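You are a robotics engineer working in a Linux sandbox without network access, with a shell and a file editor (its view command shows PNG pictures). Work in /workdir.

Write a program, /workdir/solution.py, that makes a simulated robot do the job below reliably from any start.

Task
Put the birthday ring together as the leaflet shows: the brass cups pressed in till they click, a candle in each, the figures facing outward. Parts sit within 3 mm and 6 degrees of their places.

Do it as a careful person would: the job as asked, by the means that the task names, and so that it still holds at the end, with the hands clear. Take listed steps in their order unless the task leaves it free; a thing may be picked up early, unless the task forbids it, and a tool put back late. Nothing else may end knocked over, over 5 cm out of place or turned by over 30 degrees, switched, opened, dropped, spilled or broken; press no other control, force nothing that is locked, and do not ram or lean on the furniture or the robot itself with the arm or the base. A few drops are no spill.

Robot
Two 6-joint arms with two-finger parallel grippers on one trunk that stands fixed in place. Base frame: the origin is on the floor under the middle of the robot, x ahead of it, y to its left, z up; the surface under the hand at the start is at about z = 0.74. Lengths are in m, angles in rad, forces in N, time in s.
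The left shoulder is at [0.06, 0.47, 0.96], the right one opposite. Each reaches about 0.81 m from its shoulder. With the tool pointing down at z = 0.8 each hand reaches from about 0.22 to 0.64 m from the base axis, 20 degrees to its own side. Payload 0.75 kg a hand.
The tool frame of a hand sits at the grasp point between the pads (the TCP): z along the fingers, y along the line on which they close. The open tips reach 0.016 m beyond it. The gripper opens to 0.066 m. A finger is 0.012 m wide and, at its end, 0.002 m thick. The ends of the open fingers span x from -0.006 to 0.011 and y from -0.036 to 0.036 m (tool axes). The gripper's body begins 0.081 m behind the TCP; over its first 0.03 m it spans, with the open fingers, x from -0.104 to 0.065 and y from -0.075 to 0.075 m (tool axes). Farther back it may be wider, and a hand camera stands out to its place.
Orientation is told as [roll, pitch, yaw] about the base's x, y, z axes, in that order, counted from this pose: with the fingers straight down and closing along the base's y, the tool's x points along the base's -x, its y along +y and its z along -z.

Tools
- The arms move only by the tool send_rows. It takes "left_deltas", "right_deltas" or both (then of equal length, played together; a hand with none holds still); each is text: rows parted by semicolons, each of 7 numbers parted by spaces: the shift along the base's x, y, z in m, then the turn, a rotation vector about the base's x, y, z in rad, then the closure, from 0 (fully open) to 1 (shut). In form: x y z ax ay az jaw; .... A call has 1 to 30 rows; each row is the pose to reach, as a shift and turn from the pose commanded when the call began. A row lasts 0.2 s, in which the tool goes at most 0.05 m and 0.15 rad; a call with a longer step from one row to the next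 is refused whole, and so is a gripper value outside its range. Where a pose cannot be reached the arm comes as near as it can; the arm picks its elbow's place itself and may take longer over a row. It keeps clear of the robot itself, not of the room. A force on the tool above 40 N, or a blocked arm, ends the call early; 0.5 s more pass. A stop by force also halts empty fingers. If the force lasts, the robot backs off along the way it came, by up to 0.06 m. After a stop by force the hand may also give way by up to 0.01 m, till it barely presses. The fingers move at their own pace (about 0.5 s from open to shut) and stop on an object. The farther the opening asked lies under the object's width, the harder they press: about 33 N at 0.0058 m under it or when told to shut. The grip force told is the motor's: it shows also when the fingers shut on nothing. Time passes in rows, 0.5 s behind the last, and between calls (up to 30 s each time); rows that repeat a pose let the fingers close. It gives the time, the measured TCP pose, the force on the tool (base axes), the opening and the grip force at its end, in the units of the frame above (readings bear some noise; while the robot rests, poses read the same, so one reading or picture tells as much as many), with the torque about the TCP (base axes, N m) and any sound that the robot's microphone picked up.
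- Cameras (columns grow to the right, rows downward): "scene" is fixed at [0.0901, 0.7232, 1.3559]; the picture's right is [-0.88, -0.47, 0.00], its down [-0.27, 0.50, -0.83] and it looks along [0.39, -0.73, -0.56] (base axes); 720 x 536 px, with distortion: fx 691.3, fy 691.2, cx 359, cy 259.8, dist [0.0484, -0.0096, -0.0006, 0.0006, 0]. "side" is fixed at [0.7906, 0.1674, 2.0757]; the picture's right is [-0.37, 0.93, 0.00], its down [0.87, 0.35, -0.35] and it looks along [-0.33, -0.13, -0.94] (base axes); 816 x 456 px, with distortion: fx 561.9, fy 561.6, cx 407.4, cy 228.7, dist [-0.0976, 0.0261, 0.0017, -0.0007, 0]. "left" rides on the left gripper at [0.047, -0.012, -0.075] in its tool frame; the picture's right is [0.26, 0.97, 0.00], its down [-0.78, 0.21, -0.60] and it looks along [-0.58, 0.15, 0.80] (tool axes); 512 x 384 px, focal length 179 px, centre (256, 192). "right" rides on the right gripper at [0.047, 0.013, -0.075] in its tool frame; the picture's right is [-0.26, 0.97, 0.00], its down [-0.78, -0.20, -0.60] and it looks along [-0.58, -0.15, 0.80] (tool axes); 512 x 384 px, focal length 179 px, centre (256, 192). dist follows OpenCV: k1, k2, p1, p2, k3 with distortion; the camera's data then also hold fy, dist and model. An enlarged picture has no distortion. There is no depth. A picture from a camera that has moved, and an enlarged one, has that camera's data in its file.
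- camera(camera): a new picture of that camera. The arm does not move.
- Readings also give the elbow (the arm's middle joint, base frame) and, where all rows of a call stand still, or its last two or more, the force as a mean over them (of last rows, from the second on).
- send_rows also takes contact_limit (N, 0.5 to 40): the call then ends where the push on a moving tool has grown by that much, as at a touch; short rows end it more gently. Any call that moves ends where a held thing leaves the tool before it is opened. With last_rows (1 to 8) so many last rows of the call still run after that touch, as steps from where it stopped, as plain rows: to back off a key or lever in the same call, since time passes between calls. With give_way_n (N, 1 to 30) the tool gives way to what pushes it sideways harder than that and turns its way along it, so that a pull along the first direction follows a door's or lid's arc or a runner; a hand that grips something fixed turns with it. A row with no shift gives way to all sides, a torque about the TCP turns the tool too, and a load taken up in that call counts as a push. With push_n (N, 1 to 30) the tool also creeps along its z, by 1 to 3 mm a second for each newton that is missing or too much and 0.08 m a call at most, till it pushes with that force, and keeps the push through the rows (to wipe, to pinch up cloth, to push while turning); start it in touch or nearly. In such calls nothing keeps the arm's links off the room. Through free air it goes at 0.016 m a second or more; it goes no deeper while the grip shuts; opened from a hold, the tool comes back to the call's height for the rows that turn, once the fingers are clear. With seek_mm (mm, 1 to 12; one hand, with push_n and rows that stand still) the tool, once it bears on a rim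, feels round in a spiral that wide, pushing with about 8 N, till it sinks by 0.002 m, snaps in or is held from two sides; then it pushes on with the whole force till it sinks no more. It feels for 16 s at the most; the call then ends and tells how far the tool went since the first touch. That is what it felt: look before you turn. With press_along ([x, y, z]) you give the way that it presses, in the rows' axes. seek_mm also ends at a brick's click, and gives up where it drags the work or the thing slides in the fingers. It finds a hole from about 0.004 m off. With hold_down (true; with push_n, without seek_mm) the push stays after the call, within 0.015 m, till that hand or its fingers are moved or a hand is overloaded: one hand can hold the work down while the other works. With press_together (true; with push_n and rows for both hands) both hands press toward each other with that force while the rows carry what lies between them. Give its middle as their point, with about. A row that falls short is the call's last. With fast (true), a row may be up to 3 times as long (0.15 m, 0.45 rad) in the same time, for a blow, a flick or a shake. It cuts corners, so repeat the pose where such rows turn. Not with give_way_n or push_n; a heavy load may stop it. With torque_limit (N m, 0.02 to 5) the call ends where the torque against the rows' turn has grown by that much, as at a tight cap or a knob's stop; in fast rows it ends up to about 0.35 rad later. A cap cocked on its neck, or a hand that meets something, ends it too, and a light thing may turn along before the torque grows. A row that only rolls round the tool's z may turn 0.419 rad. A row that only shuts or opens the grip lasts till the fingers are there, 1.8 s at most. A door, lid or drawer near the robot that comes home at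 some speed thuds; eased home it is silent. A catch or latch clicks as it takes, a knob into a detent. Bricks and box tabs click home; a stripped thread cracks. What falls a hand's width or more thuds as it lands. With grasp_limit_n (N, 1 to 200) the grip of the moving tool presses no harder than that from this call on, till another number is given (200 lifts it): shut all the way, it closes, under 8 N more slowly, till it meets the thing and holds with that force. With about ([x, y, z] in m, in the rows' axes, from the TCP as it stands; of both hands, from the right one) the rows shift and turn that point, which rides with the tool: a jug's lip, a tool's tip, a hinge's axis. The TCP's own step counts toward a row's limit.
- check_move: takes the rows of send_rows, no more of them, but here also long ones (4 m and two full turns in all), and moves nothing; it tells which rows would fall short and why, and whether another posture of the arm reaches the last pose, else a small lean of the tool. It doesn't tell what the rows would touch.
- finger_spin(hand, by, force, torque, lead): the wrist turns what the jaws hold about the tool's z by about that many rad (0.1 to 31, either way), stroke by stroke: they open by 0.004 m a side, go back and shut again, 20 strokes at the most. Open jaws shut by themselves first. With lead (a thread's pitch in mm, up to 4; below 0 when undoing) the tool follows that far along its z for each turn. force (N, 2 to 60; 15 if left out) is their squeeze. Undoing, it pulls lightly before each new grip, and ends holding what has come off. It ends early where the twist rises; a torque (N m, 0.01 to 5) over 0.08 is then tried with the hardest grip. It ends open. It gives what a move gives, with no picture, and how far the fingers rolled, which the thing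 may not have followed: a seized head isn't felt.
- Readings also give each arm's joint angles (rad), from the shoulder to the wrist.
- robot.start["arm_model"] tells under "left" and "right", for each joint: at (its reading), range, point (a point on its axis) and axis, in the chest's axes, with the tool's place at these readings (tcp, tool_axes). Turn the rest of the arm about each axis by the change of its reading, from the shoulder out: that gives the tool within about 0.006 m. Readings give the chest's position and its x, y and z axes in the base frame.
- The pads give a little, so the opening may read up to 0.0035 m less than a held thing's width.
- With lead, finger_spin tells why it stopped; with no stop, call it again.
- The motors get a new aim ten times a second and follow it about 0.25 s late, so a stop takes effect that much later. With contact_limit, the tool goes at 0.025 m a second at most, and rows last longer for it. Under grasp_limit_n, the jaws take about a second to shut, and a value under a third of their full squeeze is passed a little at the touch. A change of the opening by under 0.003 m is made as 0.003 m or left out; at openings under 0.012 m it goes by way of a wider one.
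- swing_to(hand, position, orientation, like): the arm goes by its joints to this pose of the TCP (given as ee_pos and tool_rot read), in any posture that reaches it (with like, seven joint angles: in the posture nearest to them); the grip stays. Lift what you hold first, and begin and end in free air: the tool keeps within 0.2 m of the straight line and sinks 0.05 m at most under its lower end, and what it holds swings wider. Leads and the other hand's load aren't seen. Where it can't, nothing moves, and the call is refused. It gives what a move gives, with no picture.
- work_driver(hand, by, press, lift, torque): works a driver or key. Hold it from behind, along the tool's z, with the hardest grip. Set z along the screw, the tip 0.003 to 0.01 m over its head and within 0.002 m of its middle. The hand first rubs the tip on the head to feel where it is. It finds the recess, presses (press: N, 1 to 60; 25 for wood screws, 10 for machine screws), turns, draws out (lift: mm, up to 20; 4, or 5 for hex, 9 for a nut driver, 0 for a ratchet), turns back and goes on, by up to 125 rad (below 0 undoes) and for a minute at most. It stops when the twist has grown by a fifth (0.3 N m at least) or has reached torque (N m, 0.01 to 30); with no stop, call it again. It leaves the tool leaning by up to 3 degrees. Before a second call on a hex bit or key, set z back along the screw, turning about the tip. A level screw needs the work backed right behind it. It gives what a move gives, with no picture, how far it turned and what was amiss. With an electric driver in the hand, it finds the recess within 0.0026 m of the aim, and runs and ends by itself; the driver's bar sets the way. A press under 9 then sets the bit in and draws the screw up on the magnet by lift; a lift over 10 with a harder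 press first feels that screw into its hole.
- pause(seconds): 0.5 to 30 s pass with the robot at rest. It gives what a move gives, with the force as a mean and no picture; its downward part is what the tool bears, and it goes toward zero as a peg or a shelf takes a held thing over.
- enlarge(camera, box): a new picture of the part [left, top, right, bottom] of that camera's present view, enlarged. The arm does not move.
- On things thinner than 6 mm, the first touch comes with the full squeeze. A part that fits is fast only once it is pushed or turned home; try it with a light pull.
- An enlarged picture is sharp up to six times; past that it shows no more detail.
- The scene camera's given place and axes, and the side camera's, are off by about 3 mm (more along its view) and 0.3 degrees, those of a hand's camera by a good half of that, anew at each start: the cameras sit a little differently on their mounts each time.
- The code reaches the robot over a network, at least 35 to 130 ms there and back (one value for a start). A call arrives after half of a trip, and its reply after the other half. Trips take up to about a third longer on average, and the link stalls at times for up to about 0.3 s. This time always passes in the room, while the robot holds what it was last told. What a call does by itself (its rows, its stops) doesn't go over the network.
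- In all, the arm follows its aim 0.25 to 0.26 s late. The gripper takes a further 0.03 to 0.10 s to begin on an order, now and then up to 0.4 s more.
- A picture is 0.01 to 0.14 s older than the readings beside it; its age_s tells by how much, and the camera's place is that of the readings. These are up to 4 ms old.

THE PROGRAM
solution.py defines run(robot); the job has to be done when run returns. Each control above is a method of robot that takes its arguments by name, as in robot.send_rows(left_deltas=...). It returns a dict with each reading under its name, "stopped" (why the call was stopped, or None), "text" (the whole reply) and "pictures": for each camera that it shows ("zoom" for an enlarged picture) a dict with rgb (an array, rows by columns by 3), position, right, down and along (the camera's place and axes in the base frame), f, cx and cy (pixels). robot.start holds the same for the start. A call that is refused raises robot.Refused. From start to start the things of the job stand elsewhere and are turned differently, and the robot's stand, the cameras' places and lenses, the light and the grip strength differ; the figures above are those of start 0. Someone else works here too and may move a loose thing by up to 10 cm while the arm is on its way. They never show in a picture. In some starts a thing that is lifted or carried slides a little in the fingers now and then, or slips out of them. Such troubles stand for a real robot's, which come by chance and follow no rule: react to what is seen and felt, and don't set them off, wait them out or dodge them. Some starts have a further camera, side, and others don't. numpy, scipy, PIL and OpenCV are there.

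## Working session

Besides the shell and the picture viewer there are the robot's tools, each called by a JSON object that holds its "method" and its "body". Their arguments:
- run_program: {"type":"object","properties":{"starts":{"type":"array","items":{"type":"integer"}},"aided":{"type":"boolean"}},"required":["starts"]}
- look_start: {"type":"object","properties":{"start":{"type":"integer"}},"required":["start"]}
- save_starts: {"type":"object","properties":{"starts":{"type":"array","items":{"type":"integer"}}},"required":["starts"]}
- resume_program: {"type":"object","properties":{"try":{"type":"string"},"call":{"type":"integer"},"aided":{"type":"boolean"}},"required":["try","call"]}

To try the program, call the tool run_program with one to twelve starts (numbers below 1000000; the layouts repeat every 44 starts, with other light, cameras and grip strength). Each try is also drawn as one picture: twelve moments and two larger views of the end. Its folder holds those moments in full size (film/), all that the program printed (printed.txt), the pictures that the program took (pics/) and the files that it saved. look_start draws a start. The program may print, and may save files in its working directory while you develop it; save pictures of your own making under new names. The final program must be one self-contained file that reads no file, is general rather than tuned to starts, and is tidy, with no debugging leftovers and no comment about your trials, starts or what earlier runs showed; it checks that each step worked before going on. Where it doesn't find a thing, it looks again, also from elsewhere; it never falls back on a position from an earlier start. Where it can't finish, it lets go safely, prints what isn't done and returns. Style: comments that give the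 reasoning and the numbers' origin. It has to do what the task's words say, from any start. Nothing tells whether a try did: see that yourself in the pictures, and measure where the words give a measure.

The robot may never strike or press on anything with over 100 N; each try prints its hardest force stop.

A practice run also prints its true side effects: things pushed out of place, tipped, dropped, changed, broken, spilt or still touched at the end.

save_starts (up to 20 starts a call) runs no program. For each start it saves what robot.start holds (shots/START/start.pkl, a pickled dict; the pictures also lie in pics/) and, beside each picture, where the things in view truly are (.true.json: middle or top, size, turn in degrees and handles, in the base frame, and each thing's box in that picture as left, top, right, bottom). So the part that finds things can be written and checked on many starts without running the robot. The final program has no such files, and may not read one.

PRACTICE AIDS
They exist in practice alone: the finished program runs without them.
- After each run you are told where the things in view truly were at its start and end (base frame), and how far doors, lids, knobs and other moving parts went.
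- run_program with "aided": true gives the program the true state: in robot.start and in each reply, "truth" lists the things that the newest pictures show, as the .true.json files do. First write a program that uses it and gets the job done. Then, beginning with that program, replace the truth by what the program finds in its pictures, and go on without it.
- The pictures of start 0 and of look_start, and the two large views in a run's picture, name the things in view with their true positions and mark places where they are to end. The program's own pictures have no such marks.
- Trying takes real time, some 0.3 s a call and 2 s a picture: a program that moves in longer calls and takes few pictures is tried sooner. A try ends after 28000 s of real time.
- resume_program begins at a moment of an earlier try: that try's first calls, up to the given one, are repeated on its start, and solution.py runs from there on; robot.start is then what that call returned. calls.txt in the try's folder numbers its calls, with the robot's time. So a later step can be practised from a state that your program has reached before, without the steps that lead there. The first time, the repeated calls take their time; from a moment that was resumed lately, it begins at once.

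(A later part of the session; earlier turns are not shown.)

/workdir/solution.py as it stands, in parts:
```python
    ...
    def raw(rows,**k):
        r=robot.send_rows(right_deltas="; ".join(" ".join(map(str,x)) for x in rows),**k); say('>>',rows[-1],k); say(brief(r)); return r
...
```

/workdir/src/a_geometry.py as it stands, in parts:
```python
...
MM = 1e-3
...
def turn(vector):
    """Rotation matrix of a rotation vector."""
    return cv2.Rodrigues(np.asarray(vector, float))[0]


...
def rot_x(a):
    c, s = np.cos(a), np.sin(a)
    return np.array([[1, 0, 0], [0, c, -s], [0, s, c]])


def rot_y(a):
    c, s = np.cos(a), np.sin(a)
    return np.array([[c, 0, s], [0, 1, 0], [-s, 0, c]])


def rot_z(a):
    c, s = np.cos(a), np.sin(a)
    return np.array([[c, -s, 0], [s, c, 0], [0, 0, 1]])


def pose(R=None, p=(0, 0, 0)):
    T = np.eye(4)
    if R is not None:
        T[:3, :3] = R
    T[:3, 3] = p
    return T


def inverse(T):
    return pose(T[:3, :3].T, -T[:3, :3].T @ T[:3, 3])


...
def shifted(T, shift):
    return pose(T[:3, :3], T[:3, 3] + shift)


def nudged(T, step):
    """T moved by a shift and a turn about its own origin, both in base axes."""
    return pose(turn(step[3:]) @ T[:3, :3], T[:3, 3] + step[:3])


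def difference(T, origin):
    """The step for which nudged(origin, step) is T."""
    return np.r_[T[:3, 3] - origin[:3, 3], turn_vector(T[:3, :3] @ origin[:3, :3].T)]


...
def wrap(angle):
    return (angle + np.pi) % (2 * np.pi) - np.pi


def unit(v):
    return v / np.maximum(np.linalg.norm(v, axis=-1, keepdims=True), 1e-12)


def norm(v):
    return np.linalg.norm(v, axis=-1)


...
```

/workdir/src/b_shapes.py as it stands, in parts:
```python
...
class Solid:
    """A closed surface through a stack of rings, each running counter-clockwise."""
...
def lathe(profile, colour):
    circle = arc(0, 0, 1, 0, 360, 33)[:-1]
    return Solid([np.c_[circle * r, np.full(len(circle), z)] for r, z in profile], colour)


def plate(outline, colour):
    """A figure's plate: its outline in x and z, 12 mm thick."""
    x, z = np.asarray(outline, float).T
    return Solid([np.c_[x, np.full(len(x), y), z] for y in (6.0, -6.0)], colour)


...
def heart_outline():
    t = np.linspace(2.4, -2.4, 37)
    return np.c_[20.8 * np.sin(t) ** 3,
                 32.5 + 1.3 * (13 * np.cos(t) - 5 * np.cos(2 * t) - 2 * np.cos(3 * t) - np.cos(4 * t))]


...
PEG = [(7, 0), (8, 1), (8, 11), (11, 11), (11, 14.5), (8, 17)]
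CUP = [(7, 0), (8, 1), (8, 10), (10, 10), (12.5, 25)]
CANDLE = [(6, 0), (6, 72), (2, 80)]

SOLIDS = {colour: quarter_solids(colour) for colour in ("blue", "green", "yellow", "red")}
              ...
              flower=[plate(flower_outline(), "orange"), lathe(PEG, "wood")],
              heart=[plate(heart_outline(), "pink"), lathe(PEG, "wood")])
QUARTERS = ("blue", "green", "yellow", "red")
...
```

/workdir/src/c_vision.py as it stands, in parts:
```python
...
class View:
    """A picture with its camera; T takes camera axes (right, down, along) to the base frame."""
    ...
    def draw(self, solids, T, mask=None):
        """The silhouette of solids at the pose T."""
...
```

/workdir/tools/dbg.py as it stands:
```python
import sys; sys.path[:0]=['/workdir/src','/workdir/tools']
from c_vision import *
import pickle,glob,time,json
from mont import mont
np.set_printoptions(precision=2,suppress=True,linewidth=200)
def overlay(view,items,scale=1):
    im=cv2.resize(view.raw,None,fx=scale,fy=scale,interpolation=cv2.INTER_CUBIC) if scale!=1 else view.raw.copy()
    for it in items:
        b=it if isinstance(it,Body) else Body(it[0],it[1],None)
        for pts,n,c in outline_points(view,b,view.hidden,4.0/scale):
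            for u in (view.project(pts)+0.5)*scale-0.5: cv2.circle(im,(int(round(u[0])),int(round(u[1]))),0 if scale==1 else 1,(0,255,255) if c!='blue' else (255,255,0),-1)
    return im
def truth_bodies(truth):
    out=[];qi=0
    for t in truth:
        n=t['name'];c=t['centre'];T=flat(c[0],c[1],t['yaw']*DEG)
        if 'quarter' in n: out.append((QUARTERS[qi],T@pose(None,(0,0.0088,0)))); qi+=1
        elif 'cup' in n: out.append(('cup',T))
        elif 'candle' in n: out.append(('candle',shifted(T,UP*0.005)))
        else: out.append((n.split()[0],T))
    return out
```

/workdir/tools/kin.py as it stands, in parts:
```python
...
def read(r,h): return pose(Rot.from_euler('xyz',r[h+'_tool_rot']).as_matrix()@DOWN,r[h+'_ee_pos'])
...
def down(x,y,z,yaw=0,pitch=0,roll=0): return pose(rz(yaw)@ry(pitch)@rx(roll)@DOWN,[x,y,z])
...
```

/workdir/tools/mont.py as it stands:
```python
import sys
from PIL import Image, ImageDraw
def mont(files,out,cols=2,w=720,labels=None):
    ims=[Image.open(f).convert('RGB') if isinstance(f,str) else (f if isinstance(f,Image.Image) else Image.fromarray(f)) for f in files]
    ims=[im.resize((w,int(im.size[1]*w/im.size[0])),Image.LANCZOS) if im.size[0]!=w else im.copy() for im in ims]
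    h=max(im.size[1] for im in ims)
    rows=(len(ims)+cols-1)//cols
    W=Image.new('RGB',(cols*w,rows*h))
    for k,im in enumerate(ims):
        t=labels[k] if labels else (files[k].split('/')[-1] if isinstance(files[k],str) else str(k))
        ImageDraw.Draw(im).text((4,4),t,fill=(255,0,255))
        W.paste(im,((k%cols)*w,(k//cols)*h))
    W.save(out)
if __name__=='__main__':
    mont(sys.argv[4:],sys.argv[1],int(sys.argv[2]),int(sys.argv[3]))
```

```bash
cd /workdir/tools && python -c "
from dbg import *
import kin
D=pickle.load(open('/workdir/calib.pkl','rb'))
for k,R in D.items():
    X0=R[0]['X']; E=np.array([difference(r['X'],X0) for r in R])*1000
    print(k,X0[:3,3]*1000+E.mean(0)[:3],'sd',E.std(0))
for s in (0,7,29):
    r=pickle.load(open(f'../shots/{s}/start.pkl','rb'))
    for h in('left','right'): print(s,h,(inverse(kin.read(r,h))@View(r['pictures'][h],np.ones(3)).T)[:3,3]*1000)
R=D[0,'right']; print(np.array([difference(r['X'],R[0]['X']) for r in R[:8]])*1000)
print({k:v for k,v in r['pictures']['right'].items() if k!='rgb'})
for s in range(44):
    r=pickle.load(open(f'../shots/{s}/start.pkl','rb')); print(s,np.round(r['left_ee_pos'],2),np.round(r['right_ee_pos'],2),end='; ') if r['right_ee_pos'][1]<-.35 or r['left_ee_pos'][2]<1.05 or r['right_ee_pos'][2]<1.05 else 0
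"
```

```text
(0, 'left') [ 46.89 -12.53 -75.6 ] sd [0.49 0.6  0.24 1.04 0.83 0.58]
(0, 'right') [ 47.05  11.98 -75.34] sd [0.74 0.6  0.29 0.81 1.16 0.68]
(7, 'left') [ 47.12 -12.5  -75.68] sd [0.39 0.71 0.23 1.07 0.79 0.66]
(7, 'right') [ 47.04  12.06 -75.38] sd [0.77 0.51 0.29 0.62 0.71 0.73]
(29, 'left') [ 47.05 -12.29 -75.62] sd [0.4  0.31 0.17 1.38 1.57 0.7 ]
(29, 'right') [ 46.95  12.42 -75.33] sd [0.51 0.5  0.22 1.5  1.36 0.75]
0 left [ 46.38 -12.69 -75.53]
0 right [ 46.63  11.82 -75.44]
7 left [ 46.5  -12.64 -75.71]
7 right [ 46.36  11.67 -75.58]
29 left [ 46.78 -12.24 -75.71]
29 right [ 46.65  12.62 -75.25]
[[ 0.    0.    0.    0.    0.    0.  ]
 [ 0.11 -0.34 -0.05 -0.48  1.49  1.37]
 [ 0.23  0.01 -0.07 -0.4   2.43 -0.64]
 [-0.13  0.23  0.13 -0.29  2.4   1.81]
 [ 1.64 -0.85 -0.58 -0.   -0.59  0.94]
 [ 1.46 -1.06 -0.32  0.64 -0.5   0.88]
 [ 1.56 -0.8   0.23 -0.91 -0.    0.09]
 [ 1.71 -0.65  0.03  0.25 -0.53  1.15]]
{'position': array([ 0.36, -0.27,  1.11]), 'right': array([ 0.25,  0.97, -0.01]), 'down': array([ 0.78, -0.2 ,  0.59]), 'along': array([ 0.57, -0.15, -0.81]), 'f': 178.7, 'cx': 256.0, 'cy': 192.0, 'age_s': 0.033}
1 [0.34 0.08 1.03] [ 0.43 -0.35  0.98]; 2 [0.32 0.15 1.01] [ 0.32 -0.15  1.05]; 3 [0.35 0.01 0.95] [ 0.36 -0.27  1.08]; 4 [0.35 0.01 0.99] [ 0.35 -0.33  1.02]; 5 [0.34 0.09 1.01] [ 0.33 -0.14  1.06]; 6 [0.36 0.21 1.03] [ 0.33 -0.12  0.98]; 7 [0.27 0.1  1.08] [ 0.3  -0.75  1.05]; 8 [0.36 0.22 1.03] [ 0.28 -0.09  1.06]; 9 [0.35 0.05 1.  ] [ 0.33 -0.26  1.08]; 10 [0.34 0.1  1.  ] [ 0.35 -0.22  1.04]; 11 [0.35 0.06 1.  ] [ 0.4  -0.42  1.08]; 12 [0.34 0.11 0.99] [ 0.31 -0.17  1.07]; 13 [0.34 0.11 1.  ] [ 0.31 -0.74  1.02]; 15 [0.33 0.12 0.99] [ 0.4  -0.26  1.05]; 16 [0.36 0.21 0.98] [ 0.32 -0.14  1.05]; 17 [0.35 0.02 1.  ] [ 0.35 -0.37  1.04]; 18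 [0.37 0.19 1.02] [ 0.35 -0.69  1.06]; 19 [0.38 0.18 1.01] [ 0.33 -0.12  0.99]; 20 [0.34 0.09 1.04] [ 0.42 -0.28  1.03]; 21 [0.28 0.06 1.06] [ 0.35 -0.24  1.04]; 22 [ 0.29 -0.03  0.95] [ 0.34 -0.48  1.06]; 23 [0.34 0.09 1.  ] [ 0.37 -0.19  1.02]; 26 [0.27 0.11 1.07] [ 0.32 -0.72  0.99]; 27 [0.37 0.19 1.  ] [ 0.36 -0.68  1.04]; 28 [0.34 0.1  0.99] [ 0.45 -0.3   1.01]; 29 [0.34 0.12 1.01] [ 0.41 -0.28  1.04]; 30 [ 0.29 -0.03  0.95] [ 0.36 -0.34  1.04]; 31 [0.29 0.02 1.05] [ 0.4  -0.33  1.04]; 32 [0.35 0.03 1.  ] [ 0.4  -0.34  1.05]; 33 [0.28 0.07 1.05] [ 0.37 -0.2   1.05]; 34 [0.34 0.1  1.04] [ 0.31 -0.18  1.07]; 35 [0.34 0.12 1.05] [ 0.42 -0.23  0.99]; 37 [ 0.35 -0.01  0.95] [ 0.36 -0.34  1.08]; 38 [0.35 0.01 0.95] [ 0.41 -0.42  1.05]; 39 [0.35 0.04 1.03] [ 0.35 -0.22  1.01]; 40 [0.29 0.05 1.05] [ 0.37 -0.29  1.01]; 41 [0.41 0.3  1.05] [ 0.34 -0.08  0.98]; 43 [0.34 0.08 0.98] [ 0.41 -0.32  0.98]; 
```

```bash
cd /workdir/tools && rm -f /tmp/a.png && cat > finger.py <<'EOF'
from dbg import *
import kin
def fingers(w,prof):
    S=[]
    for s in (1,-1):
        rings=[]
        for z,x0,x1,t in prof:
            y0,y1=sorted((s*w*500,s*(w*500+t))); rings.append([(x0,y0,z),(x1,y0,z),(x1,y1,z),(x0,y1,z)])
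        S.append(Solid(rings[::-1],'x'))
    return S
M=[];X=[];W=[]
for s in range(48):
    r=pickle.load(open(f'../shots/{s}/start.pkl','rb'))
    for h in('left','right'):
        im=r['pictures'][h]['rgb'].astype(np.float32).max(2); x=inverse(kin.read(r,h))@View(r['pictures'][h],np.ones(3)).T
        if h=='left': im=im[:,::-1]; x=np.diag([1,-1,1,1])@x@np.diag([-1,1,1,1])
        M.append(im); X.append(x); W.append(r[h+'_gripper_width'])
X=np.mean(X,0); print(np.round(X,4),np.mean(W),np.std(W))
m=np.median(M,0); m=np.clip(m*1.3,0,255).astype(np.uint8)
v=View(dict(rgb=np.dstack([m]*3),position=X[:3,3],right=X[:3,0],down=X[:3,1],along=X[:3,2],f=178.7,cx=256,cy=192),np.ones(3))
k=3; v3=View(dict(rgb=cv2.resize(v.raw,None,fx=k,fy=k,interpolation=cv2.INTER_CUBIC),position=X[:3,3],right=X[:3,0],down=X[:3,1],along=X[:3,2],f=178.7*k,cx=256*k,cy=192*k),np.ones(3))
prof=eval(sys.argv[1])
im=v3.raw.copy(); c,_=cv2.findContours(v3.draw(fingers(0.0661,prof),np.eye(4)),cv2.RETR_LIST,cv2.CHAIN_APPROX_NONE); cv2.drawContours(im,c,-1,(0,255,0),1)
mont([im[300:]],'/tmp/a.png',1,1536)
EOF
python finger.py "((16,-6,6,2),(-32,-20,23,16),(-40,-22,29,19),(-50,-24,31,20),(-62,-20,22,20),(-75,-20,22,20))"
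```

```text
[[-0.26 -0.78 -0.58  0.05]
 [ 0.97 -0.21 -0.15  0.01]
 [-0.   -0.6   0.8  -0.08]
 [ 0.    0.    0.    1.  ]] 0.06599375 7.473912964438587e-05
```

View /tmp/a.png

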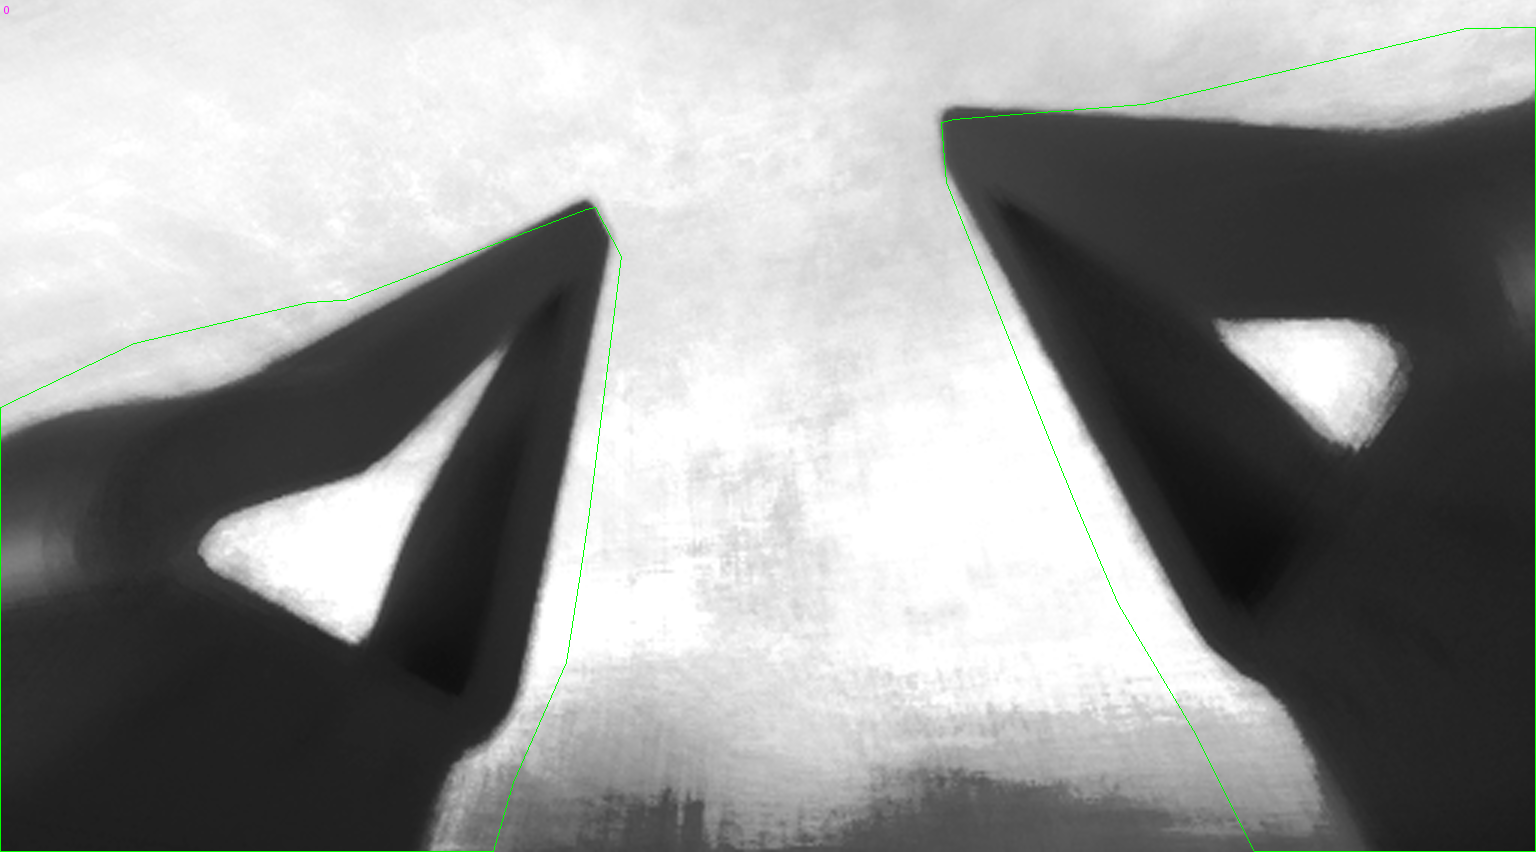

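```bash
cd /workdir/tools && rm -f /tmp/a.png && cat > finger.py <<'EOF'
from dbg import *
import kin
from scipy.optimize import least_squares
def fingers(w,prof):
    S=[]
    for s in (1,-1):
        rings=[]
        for z,x0,x1,a,b in prof:
            y0,y1=sorted((s*(w*500+a),s*(w*500+b))); rings.append([(x0,y0,z),(x1,y0,z),(x1,y1,z),(x0,y1,z)])
        S.append(Solid(rings[::-1],'x'))
    return S
M=[];X=[]
for s in range(48):
    r=pickle.load(open(f'../shots/{s}/start.pkl','rb'))
    for h in('left','right'):
        im=r['pictures'][h]['rgb'].astype(np.float32).max(2); x=inverse(kin.read(r,h))@View(r['pictures'][h],np.ones(3)).T
        if h=='left': im=im[:,::-1]; x=np.diag([1,-1,1,1])@x@np.diag([-1,1,1,1])
        M.append(im); X.append(x)
X=np.mean(X,0); print(X.round(4).tolist())
m=np.median(M,0).astype(np.float32)
D=[(None,0.066,m,105,X)]
L=pickle.load(open('/workdir/runs/011_start0/log.pkl','rb'))
for h,jaw,w,T,p in L['jaw']:
    im=p['rgb'].astype(np.float32).max(2)
    if jaw<.9: D.append((h,w,im[:,::-1].copy() if h=='left' else im,150 if h=='left' else 115,X))
P=[]
for h,w,im,th,x in D:
    k=3; big=cv2.resize(im,None,fx=k,fy=k,interpolation=cv2.INTER_CUBIC); mask=(big<th).astype(np.uint8); mask[:115*k]=0
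    mask=cv2.morphologyEx(mask,cv2.MORPH_OPEN,np.ones((5,5))); c,_=cv2.findContours(np.pad(mask,0),cv2.RETR_EXTERNAL,cv2.CHAIN_APPROX_NONE)
    pts=np.vstack([x[::12,0] for x in c if cv2.contourArea(x)>50000]); pts=pts[(pts[:,0]>3)&(pts[:,0]<512*k-4)&(pts[:,1]>118*k)&(pts[:,1]<345*k)]
    P.append((pts+.5)/k-.5)
Z=[16,0,-34,-42,-50,-58,-72]
p0=np.array([(-5,8,0,2),(-9,12,1,7),(-18,21,3,18),(-20,26,3.5,20),(-22,29,4,22),(-20,24,4,23),(-20,22,4,23)],float)
def model(x): return [(z,*r) for z,r in zip(Z,p0+x[:28].reshape(7,4))],{None:np.zeros(3),'left':x[28:31],'right':x[31:34]}
def hulls(w,prof,T):
    out=[]
    for S in fingers(w,prof):
        u=(S.rings-T[:3,3])@T[:3,:3]; u=u[...,:2]/np.maximum(u[...,2:],.003)*178.7+[255.5,191.5]
        out+=[cv2.convexHull(u[i:i+2].reshape(-1,2).astype(np.float32))[:,0].astype(float) for i in range(len(u)-1)]
    return out
def sd(H,pts):
    o=[]
    for h in H:
        e=unit(np.roll(h,-1,0)-h); n=np.c_[e[:,1],-e[:,0]]; o.append(((pts[:,None]-h)*n).sum(-1).max(1))
    return np.min(o,0)
def res(x):
    prof,E=model(x); o=[x[:28]/3,x[28:]/2,[x[2]*10]]
    for (h,w,im,th,X),pts in zip(D,P): o.append(sd(hulls(w,prof,shifted(X,E[h]*MM)),pts)*(2 if h is None else .6)*np.clip(70/norm(pts-[256,150]),0,1))
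    return np.concatenate(o)
o=least_squares(res,np.zeros(34),loss='soft_l1',diff_step=None,x_scale=1,jac=lambda x:np.array([(res(x+.05*e)-res(x-.05*e))/.1 for e in np.eye(34)]).T,max_nfev=25)
prof,E=model(o.x); print(np.round(prof,1),E)
ims=[]
for i in (0,1,4,6,8,10):
    h,w,im,th,X=D[i]; v=View(dict(rgb=np.dstack([im]*3).astype(np.uint8),position=X[:3,3]+E[h]*MM,right=X[:3,0],down=X[:3,1],along=X[:3,2],f=178.7,cx=256,cy=192),np.ones(3))
    a=v.raw.copy(); c,_=cv2.findContours(v.draw(fingers(w,prof),np.eye(4)),cv2.RETR_LIST,cv2.CHAIN_APPROX_NONE); cv2.drawContours(a,c,-1,(0,255,0),1); ims.append(a[100:])
mont(ims,'/tmp/a.png',3,512)
EOF
python finger.py
```

```text
[[-0.256, -0.7758, -0.5767, 0.0472], [0.9667, -0.2055, -0.1527, 0.0125], [-0.0, -0.5966, 0.8025, -0.0755], [0.0, 0.0, 0.0, 1.0]]
[[ 16.   -0.6   7.2   0.1   0.9]
 [  0.   -7.7  12.7   1.1   7.1]
 [-34.  -17.4  18.3   4.1  24. ]
 [-42.  -22.4  23.5   5.2  21.7]
 [-50.  -25.6  29.8   6.6  25.2]
 [-58.  -24.3  19.1   7.7  28.7]
 [-72.  -17.4  17.1  13.2  25.9]] {None: array([0., 0., 0.]), 'left': array([ 1.23, -0.51, -1.34]), 'right': array([-2.22,  1.61,  2.65])}
```

View /tmp/a.png

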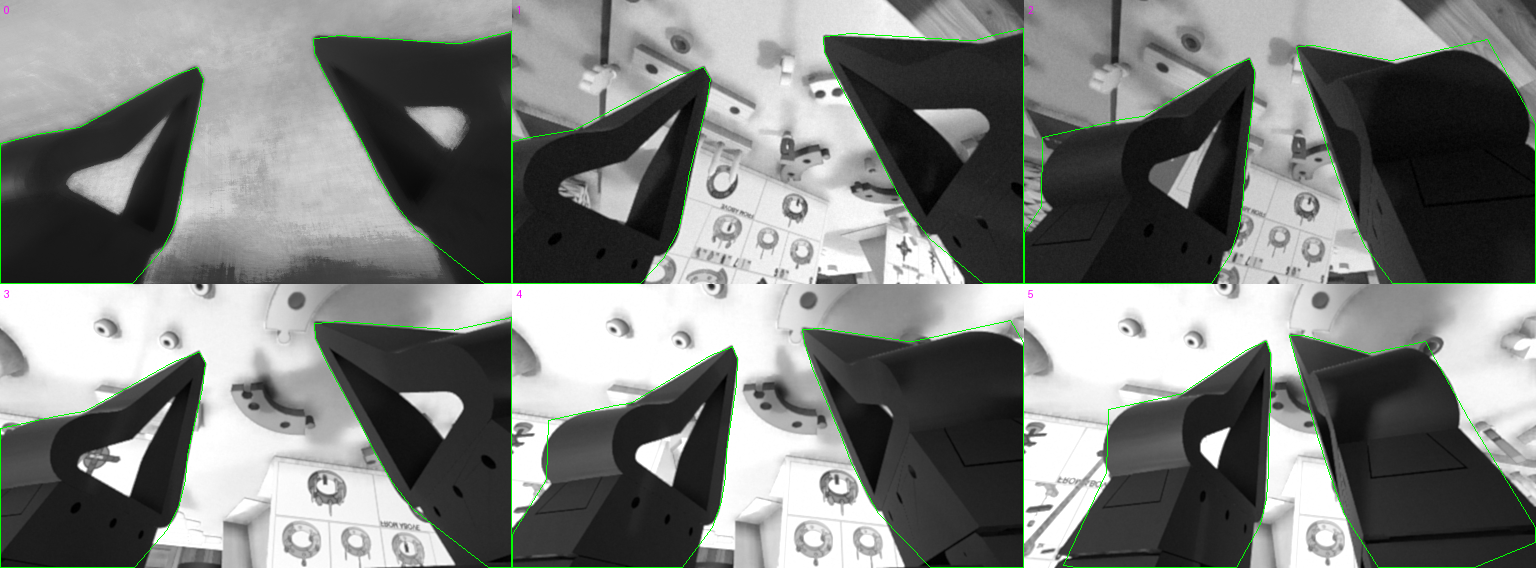

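```bash
cd /workdir
cd tools && python -c "
from dbg import *
L=pickle.load(open('/workdir/runs/011_start0/log.pkl','rb'))
print({k:v for k,v in L['views'][0][1].items() if k!='rgb'})
import glob
for f in sorted(glob.glob('/workdir/runs/00[3-6]*/pics/*zoom.json'))[-3:]: print(f,open(f).read()[:400])
"
cd /workdir && python - <<'EOF'
import re
s=open('src/b_shapes.py').read()
s=s.replace('''CANDLE = [(6, 0), (6, 72), (2, 80)]
''','''CANDLE = [(6, 0), (6, 66), (1.5, 74)]

# A finger's cross-sections in the tool frame: z, x from and to, and y from and to beyond half
# the opening. They were fitted to the fingers' silhouettes in the hand cameras' pictures.
FINGER = np.array([(-72, -18, 17, 12, 27), (-58, -24, 20, 7.7, 28), (-50, -25, 29.5, 6.6, 25),
                   (-42, -22, 23.5, 5.2, 23), (-34, -17.5, 18.5, 4.1, 23), (0, -7.7, 12.7, 1.1, 7.1),
                   (16, -1, 7.3, 0.1, 1)])
OPEN = 66 * MM


def finger_solids(width, sections=FINGER):
    solids = []
    for side in (1, -1):
        rings = []
        for z, x0, x1, *across in sections:
            y0, y1 = sorted(side * (width / 2 / MM + y) for y in across)
            rings.append([(x0, y0, z), (x1, y0, z), (x1, y1, z), (x0, y1, z)])
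        solids.append(Solid(rings, "dark"))
    return solids

''')
s=s.replace('''              heart=[plate(heart_outline(), "pink"), lathe(PEG, "wood")])''','''              heart=[plate(heart_outline(), "pink"), lathe(PEG, "wood")],
              fingertips=finger_solids(OPEN, FINGER[-3:]))''')
open('src/b_shapes.py','w').write(s)
s=open('src/c_vision.py').read()
s=s.replace('"hole"','"dark"')
open('src/c_vision.py','w').write(s)
EOF
```

```text
{'position': array([0.09, 0.72, 1.36]), 'right': array([-0.88, -0.47,  0.  ]), 'down': array([-0.27,  0.5 , -0.83]), 'along': array([ 0.39, -0.73, -0.56]), 'f': 1699.1, 'cx': 325.7, 'cy': 313.5, 'age_s': 0.034}
/workdir/runs/006_start0/pics/338_zoom.json {"position": [0.7906, 0.1674, 2.0757], "right": [-0.3714, 0.9285, 0.0], "down": [0.8685, 0.3474, -0.3537], "along": [-0.3284, -0.1314, -0.9353], "f": 3012.4, "cx": 118.8, "cy": 36.0, "age_s": 0.013}
/workdir/runs/006_start0/pics/339_zoom.json {"position": [0.7906, 0.1674, 2.0757], "right": [-0.3714, 0.9285, 0.0], "down": [0.8685, 0.3474, -0.3537], "along": [-0.3284, -0.1314, -0.9353], "f": 2994.0, "cx": 828.7, "cy": 499.1, "age_s": 0.036}
/workdir/runs/006_start0/pics/340_zoom.json {"position": [0.7906, 0.1674, 2.0757], "right": [-0.3714, 0.9285, 0.0], "down": [0.8685, 0.3474, -0.3537], "along": [-0.3284, -0.1314, -0.9353], "f": 2991.0, "cx": 1065.2, "cy": 381.7, "age_s": 0.036}
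```

```bash
cd /workdir && cat > src/d_arm.py <<'EOF'
from c_vision import *


# ---------------------------------------------------------------- the arms
# Link lengths, joint ranges and the camera's mount are those of robot.start["arm_model"] and of
# the data sheet. The left arm is the mirror image of the right one.

UPPER_ARM, FOREARM, WRIST = 0.30585, 0.300, 0.1997
ELBOW_CRANK = 0.19595              # the upper arm's own bend
MOUNT = pose(np.array([[-0.2560, -0.7758, -0.5767], [0.9667, -0.2055, -0.1527],
                       [0.0, -0.5966, 0.8025]]), (0.0472, 0.01245, -0.0755))
# Inside the joints' ranges, and clear of a straight elbow or wrist: with the elbow under 0.75 rad
# its friction alone reads as nearly the 40 N that stop a move.
LOWEST = np.array([-1.3, -1.0, 0.75, -2.2, 0.3, -2.98])
HIGHEST = np.array([2.0, 1.18, 2.7, 2.2, 2.14, 2.98])
# Friction keeps each joint this far behind its aim (rad), and the shoulder hangs under its aim.
DRAG = np.array([2.5, 19.0, 10.0, 2.5, 5.5, 4.0]) * 1e-3
SAG = np.array([0.0, 12.0, 3.0, 0.0, 1.0, 0.0]) * 1e-3


class Trouble(Exception):
    """A step did not go as planned; the text says how."""


class Arm:
    """One arm. Poses are true ones, as far as errors holds what its readings get wrong."""

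    def __init__(self, robot, name):
        self.robot, self.name = robot, name
        self.side = 1 if name == "right" else -1
        self.shoulder = np.array([0.06, -0.47 * self.side, 0.96])
        mirror = np.diag([1.0, self.side, 1.0, 1.0])
        self.mount = mirror @ MOUNT @ np.diag([self.side, 1.0, 1.0, 1.0])
        self.calibrate(np.zeros(18))
        self.lag = {1: DRAG - SAG, -1: -DRAG - SAG}
        self.white = np.ones(3, np.float32)
        self.jaw = 0.0
        self.read(robot.start)
        self.aim, self.aim_known = self.q, False

    def calibrate(self, errors):
        """Errors: six of the joints' zeros, six of the shoulder's pose, six of the camera's."""
        self.errors = errors
        self.base = nudged(pose(None, self.shoulder), errors[6:12]) @ pose(None, -self.shoulder)
        self.eye = nudged(self.mount, errors[12:])

    def reading(self, q):
        """The tool's pose that the robot reads, or is told, at these joint angles."""
        waist = rot_z(self.side * q[0])
        forearm = waist @ rot_y(q[1] + q[2])
        R = forearm @ rot_z(self.side * q[3]) @ rot_y(q[4]) @ rot_z(self.side * q[5])
        elbow = self.shoulder + waist @ rot_y(q[1] + ELBOW_CRANK)[:, 2] * UPPER_ARM
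        return pose(R, elbow + forearm[:, 2] * FOREARM + R[:, 2] * WRIST)

    def angles(self, T):
        """The inverse of reading, with the elbow up; out of reach the elbow comes out straight."""
        x, y, z = T[:3, 3] - T[:3, 2] * WRIST - self.shoulder
        waist, out = np.arctan2(y, x), np.hypot(x, y)
        cosine = (out ** 2 + z ** 2 - UPPER_ARM ** 2 - FOREARM ** 2) / (2 * UPPER_ARM * FOREARM)
        bend = np.arccos(min(max(cosine, -1), 1))
        rise = np.arctan2(out, z) - np.arctan2(FOREARM * np.sin(bend), UPPER_ARM + FOREARM * np.cos(bend))
        M = (rot_z(waist) @ rot_y(rise + bend)).T @ T[:3, :3]
        return np.array([self.side * waist, rise - ELBOW_CRANK, bend + ELBOW_CRANK,
                         self.side * np.arctan2(M[1, 2], M[0, 2]), np.arccos(min(max(M[2, 2], -1), 1)),
                         self.side * np.arctan2(M[2, 1], -M[2, 0])])

    def tool(self, q):
        return self.base @ self.reading(q + self.errors[:6])

    def joints(self, T):
        q = self.angles(inverse(self.base) @ T) - self.errors[:6]
        q[5] = wrap(q[5])
        return q

    def reaches(self, T, margin=0.0):
        q = self.joints(T)
        return bool((q >= LOWEST + margin).all() and (q <= HIGHEST - margin).all())

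    @property
    def T(self):
        return self.tool(self.q)

    def read(self, reply):
        # The pose is told in finer steps than the joints are, so the joints are taken from it.
        roll, pitch, yaw = reply[self.name + "_tool_rot"]
        self.q = self.angles(pose(rot_z(yaw) @ rot_y(pitch) @ rot_x(roll) @ DOWN,
                                  reply[self.name + "_ee_pos"]))
        self.width = reply[self.name + "_gripper_width"]
        self.force = np.array(reply[self.name + "_ft_force"])
        self.reply = reply

    def swing(self, q):
        """Aim at these joint angles in absolute terms, which rows, being relative, cannot do."""
        T = self.reading(q)
        R = T[:3, :3] @ DOWN
        angles = [np.arctan2(R[2, 1], R[2, 2]), -np.arcsin(R[2, 0]), np.arctan2(R[1, 0], R[0, 0])]
        self.read(self.robot.swing_to(hand=self.name, position=T[:3, 3].tolist(),
                                      orientation=[float(a) for a in angles],
                                      like=np.insert(q, 2, 0.0).tolist()))
        self.aim, self.aim_known = q, not self.reply["stopped"]

    def play(self, aims, **options):
        """Send the joints through these aims. Returns whether they ran without a stop."""
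        steps = []
        for aim in aims:
            last = steps[-1] if steps else self.aim
            step = difference(self.reading(aim), self.reading(last))
            count = int(max(norm(step[:3]) / 0.036, norm(step[3:]) / 0.12)) + 1
            steps += [last + (aim - last) * (i + 1) / count for i in range(count)]
        for first in range(0, len(steps), 24):
            chunk, origin = steps[first:first + 24], self.reading(self.aim)
            rows = "; ".join(" ".join(f"{v:.5f}" for v in (*difference(self.reading(q), origin), self.jaw))
                             for q in chunk)
            self.read(self.robot.send_rows(**{self.name + "_deltas": rows}, **options))
            self.aim = chunk[-1]
            if self.reply["stopped"]:
                self.aim, self.aim_known = self.q, False
                return False
        return True

    def follow(self, path, learn=True, **options):
        """Move the joints along a path, aiming ahead of it by what their friction holds back."""
        path = np.array(path)
        moves = np.diff(np.vstack([self.q, path]), axis=0)
        ahead = self.aim - self.q
        way, travelled, aims = np.zeros(6), np.zeros(6), []
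        for q, move in zip(path, moves):
            # A joint turns about only for more than the 1.5 mrad step of its encoder.
            travelled = np.where(move * travelled < 0, move, travelled + move)
            way = np.where(np.abs(travelled) > 1.2e-3, np.sign(travelled), way)
            lag = np.where(way > 0, self.lag[1], self.lag[-1])
            aims.append(np.where(way == 0, self.q + ahead, q + lag))
        # The slack is taken up first, so that all joints set off together.
        way_out = np.sign(path[min(2, len(path) - 1)] - self.q) * (way != 0)
        slack = np.where(way_out == 0, ahead, np.where(way_out > 0, self.lag[1], self.lag[-1]))
        done = self.play([self.q + slack] + aims, **options)
        if done and learn:
            for sign, lag in self.lag.items():
                seen = np.clip(self.aim - self.q, sign * DRAG - SAG - 2 * DRAG - 0.01,
                               sign * DRAG - SAG + 2 * DRAG + 0.01)
                lag += np.where(way == sign, 0.6 * (seen - lag), 0)
        return done

    def glide(self, T, step=0.02, **options):
        """Move the tool in a straight line."""
        start = self.T
        whole = difference(T, start)
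        count = int(max(norm(whole[:3]) / step, norm(whole[3:]) / 0.1)) + 1
        path = [self.joints(nudged(start, whole * (i + 1) / count)) for i in range(count)]
        return self.follow(path, **options)

    def sweep(self, q):
        """Move all joints evenly to these angles."""
        count = int(max(np.abs(q - self.q)[:3].max() / 0.05, np.abs(q - self.q)[3:].max() / 0.09)) + 1
        return self.follow([self.q + (q - self.q) * (i + 1) / count for i in range(count)])

    def set_jaw(self, width, **options):
        self.jaw = float(np.clip(1 - width / OPEN, 0, 1))
        return self.play([self.aim], **options)

    def view(self, picture):
        view = View(picture, self.white)
        view.T = self.T @ self.eye
        view.draw(finger_solids(self.width), self.T, view.hidden)
        margin = 2 * int(view.f / 90) + 1
        view.hidden = cv2.dilate(view.hidden, np.ones((margin, margin), np.uint8))
        return view

    def picture(self, box=None):
        if box is None:
            return self.robot.camera(camera=self.name)["pictures"][self.name]
        return self.robot.enlarge(camera=self.name, box=[int(v) for v in box])["pictures"]["zoom"]


def tool_axes(yaw, lean=0.0, toward=0.0):
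    """Fingers down with the camera behind them as seen along yaw, then leant to point toward."""
    return turn(lean * np.array([np.sin(toward), -np.cos(toward), 0])) @ rot_z(yaw) @ DOWN
EOF
cat > solution.py <<'EOF'
import sys,pickle; sys.path[:0]=['/workdir/src']
from d_arm import *
SURVEY=[(0.28,-0.27,0,0,0),(0.42,-0.33,-90,0,0),(0.43,-0.25,0,10,60),(0.58,-0.27,0,30,0),(0.42,-0.15,90,10,0),(0.44,0.0,-90+30,25,60),(0.30,0.08,20,30,80),(0.52,0.12,140,40,50)]
def pack(p): return dict(p,rgb=cv2.imencode('.png',p['rgb'])[1])
def run(robot):
    A=[Arm(robot,h) for h in('right','left')]; L=dict(truth=robot.start.get('truth'),views=[],moves=[])
    park={a:a.joints(pose(DOWN,(0.29,-0.45*a.side,1.08))) for a in A}
    for a in A: a.swing(park[a])
    for a in A:
        for x,y,yaw,lean,to in SURVEY:
            R=tool_axes(yaw*DEG*a.side,lean*DEG,to*DEG*a.side); T=pose(R,np.array([x,y*a.side,TABLE])-R[:,2]*0.21/-R[2,2]-R[:,0]*0.025)
            if not a.reaches(T): print('no',x,y,a.joints(T)); continue
            if not a.sweep(a.joints(T)): print('stop',x,y)
            L['views'].append((a.name,a.q,a.width,[pack(a.picture(b)) for b in((0,0,256,192),(256,0,512,192))]))
        a.sweep(a.joints(pose(tool_axes(0,60*DEG,15*DEG*a.side),(0.42,-0.15*a.side,1.0))))
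        L['views'].append((a.name,a.q,a.width,[pack(a.picture())]))
        a.sweep(park[a])
    rng=np.random.default_rng(0); a=A[0]
    for k in range(14):
        x,y=rng.uniform(.28,.45),rng.uniform(-.2,.08); to=np.arctan2(y+.47,x-.06); d=np.hypot(y+.47,x-.06)
        R=tool_axes(to+rng.choice([0,0,1.5,-1.5,2.8]),np.arcsin(np.clip((d-.55)/.2,0,1)),to); T=pose(R,(x,y,0.85))
        a.sweep(a.joints(shifted(T,UP*0.08))); rec=[]
        for dz,j in((.03,0),(.012,.004),(.004,.002),(.004,0),(.004,0),(.004,0),(-.004,0),(.03,0)):
            T=shifted(T,np.r_[rng.normal(0,1,2)*j,0]); G=shifted(T,UP*dz); q0=a.q; a.glide(G,step=0.02 if dz>.02 else .004)
            rec.append((q0,a.joints(G),a.aim,a.q,rot_z(-to)@(a.T[:3,3]-G[:3,3]),a.force))
        L['moves'].append(rec)
    pickle.dump(L,open('log.pkl','wb'))
EOF
python - <<'EOF'
import sys,pickle; sys.path[:0]=['/workdir/src','/workdir']
from solution import *
class R: start=pickle.load(open('/workdir/shots/0/start.pkl','rb'))
np.set_printoptions(precision=2,suppress=True)
for h in('right','left'):
    a=Arm(R,h); print(difference(a.T@a.eye,View(R.start['pictures'][h],np.ones(3)).T)*1000)
    for x,y,yaw,lean,to in SURVEY:
        M=tool_axes(yaw*DEG*a.side,lean*DEG,to*DEG*a.side); T=pose(M,np.array([x,y*a.side,TABLE])-M[:,2]*0.21/-M[2,2]-M[:,0]*0.025); print(a.reaches(T),a.joints(T),T[:3,3])
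    print(a.joints(pose(tool_axes(0,60*DEG,15*DEG*a.side),(0.42,-0.15*a.side,1.0))))
EOF
```

```text
[-0.57  0.63  0.07 -0.22  0.19 -1.07]
True [ 0.68 -0.07  2.03  0.    1.18  0.68] [ 0.31 -0.27  0.95]
True [0.31 0.12 1.79 0.   1.23 1.88] [ 0.42 -0.36  0.95]
True [0.41 0.17 1.73 0.12 1.1  0.37] [ 0.44 -0.28  0.95]
True [ 0.56  0.14  1.82 -0.39  0.77  0.78] [ 0.48 -0.27  0.96]
True [ 0.87  0.35  1.47 -0.14  1.21 -0.65] [ 0.38 -0.12  0.95]
True [0.77 0.28 1.66 0.16 0.79 1.72] [ 0.4  -0.11  0.94]
True [0.99 0.23 1.71 0.3  0.74 0.46] [ 0.3  -0.03  0.96]
True [ 0.99  0.39  1.57 -0.16  0.5  -1.34] [0.39 0.   0.95]
[ 0.96  0.07  2.05 -1.42  0.6   2.05]
[-0.82  0.24 -0.02 -0.8  -0.66  0.26]
True [ 0.68 -0.07  2.03 -0.    1.18  0.68] [0.31 0.27 0.95]
True [ 0.31  0.12  1.79 -0.    1.23  1.88] [0.42 0.36 0.95]
True [0.41 0.17 1.73 0.12 1.1  0.37] [0.44 0.28 0.95]
True [ 0.56  0.14  1.82 -0.39  0.77  0.78] [0.48 0.27 0.96]
True [ 0.87  0.35  1.47 -0.14  1.21 -0.65] [0.38 0.12 0.95]
True [0.77 0.28 1.66 0.16 0.79 1.72] [0.4  0.11 0.94]
True [0.99 0.23 1.71 0.3  0.74 0.46] [0.3  0.03 0.96]
True [ 0.99  0.39  1.57 -0.16  0.5  -1.34] [ 0.39 -0.    0.95]
[ 0.96  0.07  2.05 -1.42  0.6   2.05]
```

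{"method": "run_program", "body": {"starts": [1,7,10], "aided": true}}

```text
start 1: the program ran to its end; ended at 297 s after 189 calls; force stops 0; side effects: none; picture: runs/012_start1/film.png
truly, at the start (base frame, m): ring quarter middle [0.323, 0.025, 0.749], turned 86.0 degrees; ring quarter middle [0.508, 0.037, 0.749], turned -90.0 degrees; ring quarter middle [0.325, 0.204, 0.749], turned -84.0 degrees; ring quarter middle [0.52, 0.188, 0.749], turned -169.0 degrees; birthday candle middle [0.575, -0.204, 0.785], turned 180.0 degrees; birthday candle middle [0.575, -0.243, 0.785], turned 180.0 degrees; birthday candle middle [0.575, -0.282, 0.785], turned 180.0 degrees; birthday candle middle [0.575, -0.321, 0.785], turned 180.0 degrees; birthday candle middle [0.575, -0.36, 0.785], turned 180.0 degrees; heart figure middle [0.364, -0.174, 0.764], turned 70.0 degrees; flower figure middle [0.348, -0.241, 0.768], turned 80.0 degrees; five figure middle [0.386, -0.116, 0.771], turned 49.0 degrees; brass candle cup middle [0.255, -0.01, 0.752], turned 93.0 degrees; brass candle cup middle [0.505, -0.137, 0.752], turned -15.0 degrees; brass candle cup middle [0.444, 0.007, 0.752], turned -172.0 degrees; brass candle cup middle [0.717, -0.355, 0.752], turned 82.0 degrees
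truly, at the end (base frame, m): ring quarter middle [0.323, 0.025, 0.749], turned 86.0 degrees; ring quarter middle [0.508, 0.037, 0.749], turned -90.0 degrees; ring quarter middle [0.325, 0.204, 0.749], turned -84.0 degrees; ring quarter middle [0.52, 0.188, 0.749], turned -169.0 degrees; birthday candle middle [0.575, -0.204, 0.785], turned 180.0 degrees; birthday candle middle [0.575, -0.243, 0.785], turned 180.0 degrees; birthday candle middle [0.575, -0.282, 0.785], turned 180.0 degrees; birthday candle middle [0.575, -0.321, 0.785], turned 180.0 degrees; birthday candle middle [0.575, -0.36, 0.785], turned 180.0 degrees; heart figure middle [0.364, -0.174, 0.764], turned 70.0 degrees; flower figure middle [0.348, -0.241, 0.768], turned 80.0 degrees; five figure middle [0.386, -0.116, 0.771], turned 49.0 degrees; brass candle cup middle [0.255, -0.01, 0.752], turned 93.0 degrees; brass candle cup middle [0.505, -0.137, 0.752], turned -15.0 degrees; brass candle cup middle [0.444, 0.007, 0.752], turned -172.0 degrees; brass candle cup middle [0.717, -0.355, 0.752], turned 82.0 degrees

start 7: the program ran to its end; ended at 305 s after 189 calls; force stops 0; side effects: none; picture: runs/012_start7/film.png
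truly, at the start (base frame, m): ring quarter middle [0.536, -0.005, 0.749], turned 82.0 degrees; ring quarter middle [0.594, 0.185, 0.749], turned -99.0 degrees; ring quarter middle [0.361, 0.167, 0.749], turned -82.0 degrees; ring quarter middle [0.474, 0.174, 0.749], turned -93.0 degrees; birthday candle middle [0.632, -0.198, 0.785], turned 178.0 degrees; birthday candle middle [0.63, -0.237, 0.785], turned 178.0 degrees; birthday candle middle [0.629, -0.276, 0.785], turned 178.0 degrees; birthday candle middle [0.627, -0.315, 0.785], turned 178.0 degrees; birthday candle middle [0.626, -0.354, 0.785], turned 178.0 degrees; heart figure middle [0.568, -0.305, 0.764], turned 121.0 degrees; flower figure middle [0.545, -0.135, 0.768], turned 15.0 degrees; five figure middle [0.442, -0.27, 0.771], turned -47.0 degrees; brass candle cup middle [0.387, -0.055, 0.752], turned -79.0 degrees; brass candle cup middle [0.341, -0.209, 0.752], turned 79.0 degrees; brass candle cup middle [0.39, -0.268, 0.752], turned 9.0 degrees; brass candle cup middle [0.4, 0.046, 0.752], turned -15.0 degrees
truly, at the end (base frame, m): ring quarter middle [0.536, -0.005, 0.749], turned 82.0 degrees; ring quarter middle [0.594, 0.185, 0.749], turned -99.0 degrees; ring quarter middle [0.361, 0.167, 0.749], turned -82.0 degrees; ring quarter middle [0.474, 0.174, 0.749], turned -93.0 degrees; birthday candle middle [0.632, -0.198, 0.785], turned 178.0 degrees; birthday candle middle [0.63, -0.237, 0.785], turned 178.0 degrees; birthday candle middle [0.629, -0.276, 0.785], turned 178.0 degrees; birthday candle middle [0.627, -0.315, 0.785], turned 178.0 degrees; birthday candle middle [0.626, -0.354, 0.785], turned 178.0 degrees; heart figure middle [0.568, -0.305, 0.764], turned 121.0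 degrees; flower figure middle [0.545, -0.135, 0.768], turned 15.0 degrees; five figure middle [0.442, -0.27, 0.771], turned -47.0 degrees; brass candle cup middle [0.387, -0.055, 0.752], turned -79.0 degrees; brass candle cup middle [0.341, -0.209, 0.752], turned 79.0 degrees; brass candle cup middle [0.39, -0.268, 0.752], turned 9.0 degrees; brass candle cup middle [0.4, 0.046, 0.752], turned -15.0 degrees

start 10: the program ran to its end; ended at 298 s after 189 calls; force stops 0; side effects: none; picture: runs/012_start10/film.png
truly, at the start (base frame, m): ring quarter middle [0.518, 0.095, 0.749], turned -62.0 degrees; ring quarter middle [0.534, 0.281, 0.749], turned 5.0 degrees; ring quarter middle [0.342, 0.025, 0.749], turned 150.0 degrees; ring quarter middle [0.372, 0.257, 0.749], turned -57.0 degrees; birthday candle middle [0.559, -0.135, 0.785], turned -175.0 degrees; birthday candle middle [0.562, -0.174, 0.785], turned -175.0 degrees; birthday candle middle [0.566, -0.212, 0.785], turned -175.0 degrees; birthday candle middle [0.569, -0.251, 0.785], turned -175.0 degrees; birthday candle middle [0.573, -0.29, 0.785], turned -175.0 degrees; heart figure middle [0.722, -0.274, 0.764], turned 148.0 degrees; flower figure middle [0.39, -0.278, 0.749], turned -83.0 degrees; five figure middle [0.362, -0.141, 0.771], turned 3.0 degrees; brass candle cup middle [0.486, -0.064, 0.752], turned 70.0 degrees; brass candle cup middle [0.287, -0.144, 0.752], turned 169.0 degrees; brass candle cup middle [0.33, -0.284, 0.752], turned 152.0 degrees; brass candle cup middle [0.252, -0.273, 0.752], turned 73.0 degrees
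truly, at the end (base frame, m): ring quarter middle [0.518, 0.095, 0.749], turned -62.0 degrees; ring quarter middle [0.534, 0.281, 0.749], turned 5.0 degrees; ring quarter middle [0.342, 0.025, 0.749], turned 150.0 degrees; ring quarter middle [0.372, 0.257, 0.749], turned -57.0 degrees; birthday candle middle [0.559, -0.135, 0.785], turned -175.0 degrees; birthday candle middle [0.562, -0.174, 0.785], turned -175.0 degrees; birthday candle middle [0.566, -0.212, 0.785], turned -175.0 degrees; birthday candle middle [0.569, -0.251, 0.785], turned -175.0 degrees; birthday candle middle [0.573, -0.29, 0.785], turned -175.0 degrees; heart figure middle [0.722, -0.274, 0.764], turned 148.0 degrees; flower figure middle [0.39, -0.278, 0.749], turned -83.0 degrees; five figure middle [0.362, -0.141, 0.771], turned 3.0 degrees; brass candle cup middle [0.486, -0.064, 0.752], turned 70.0 degrees; brass candle cup middle [0.287, -0.144, 0.752], turned 169.0 degrees; brass candle cup middle [0.33, -0.284, 0.752], turned 152.0 degrees; brass candle cup middle [0.252, -0.273, 0.752], turned 73.0 degrees
```

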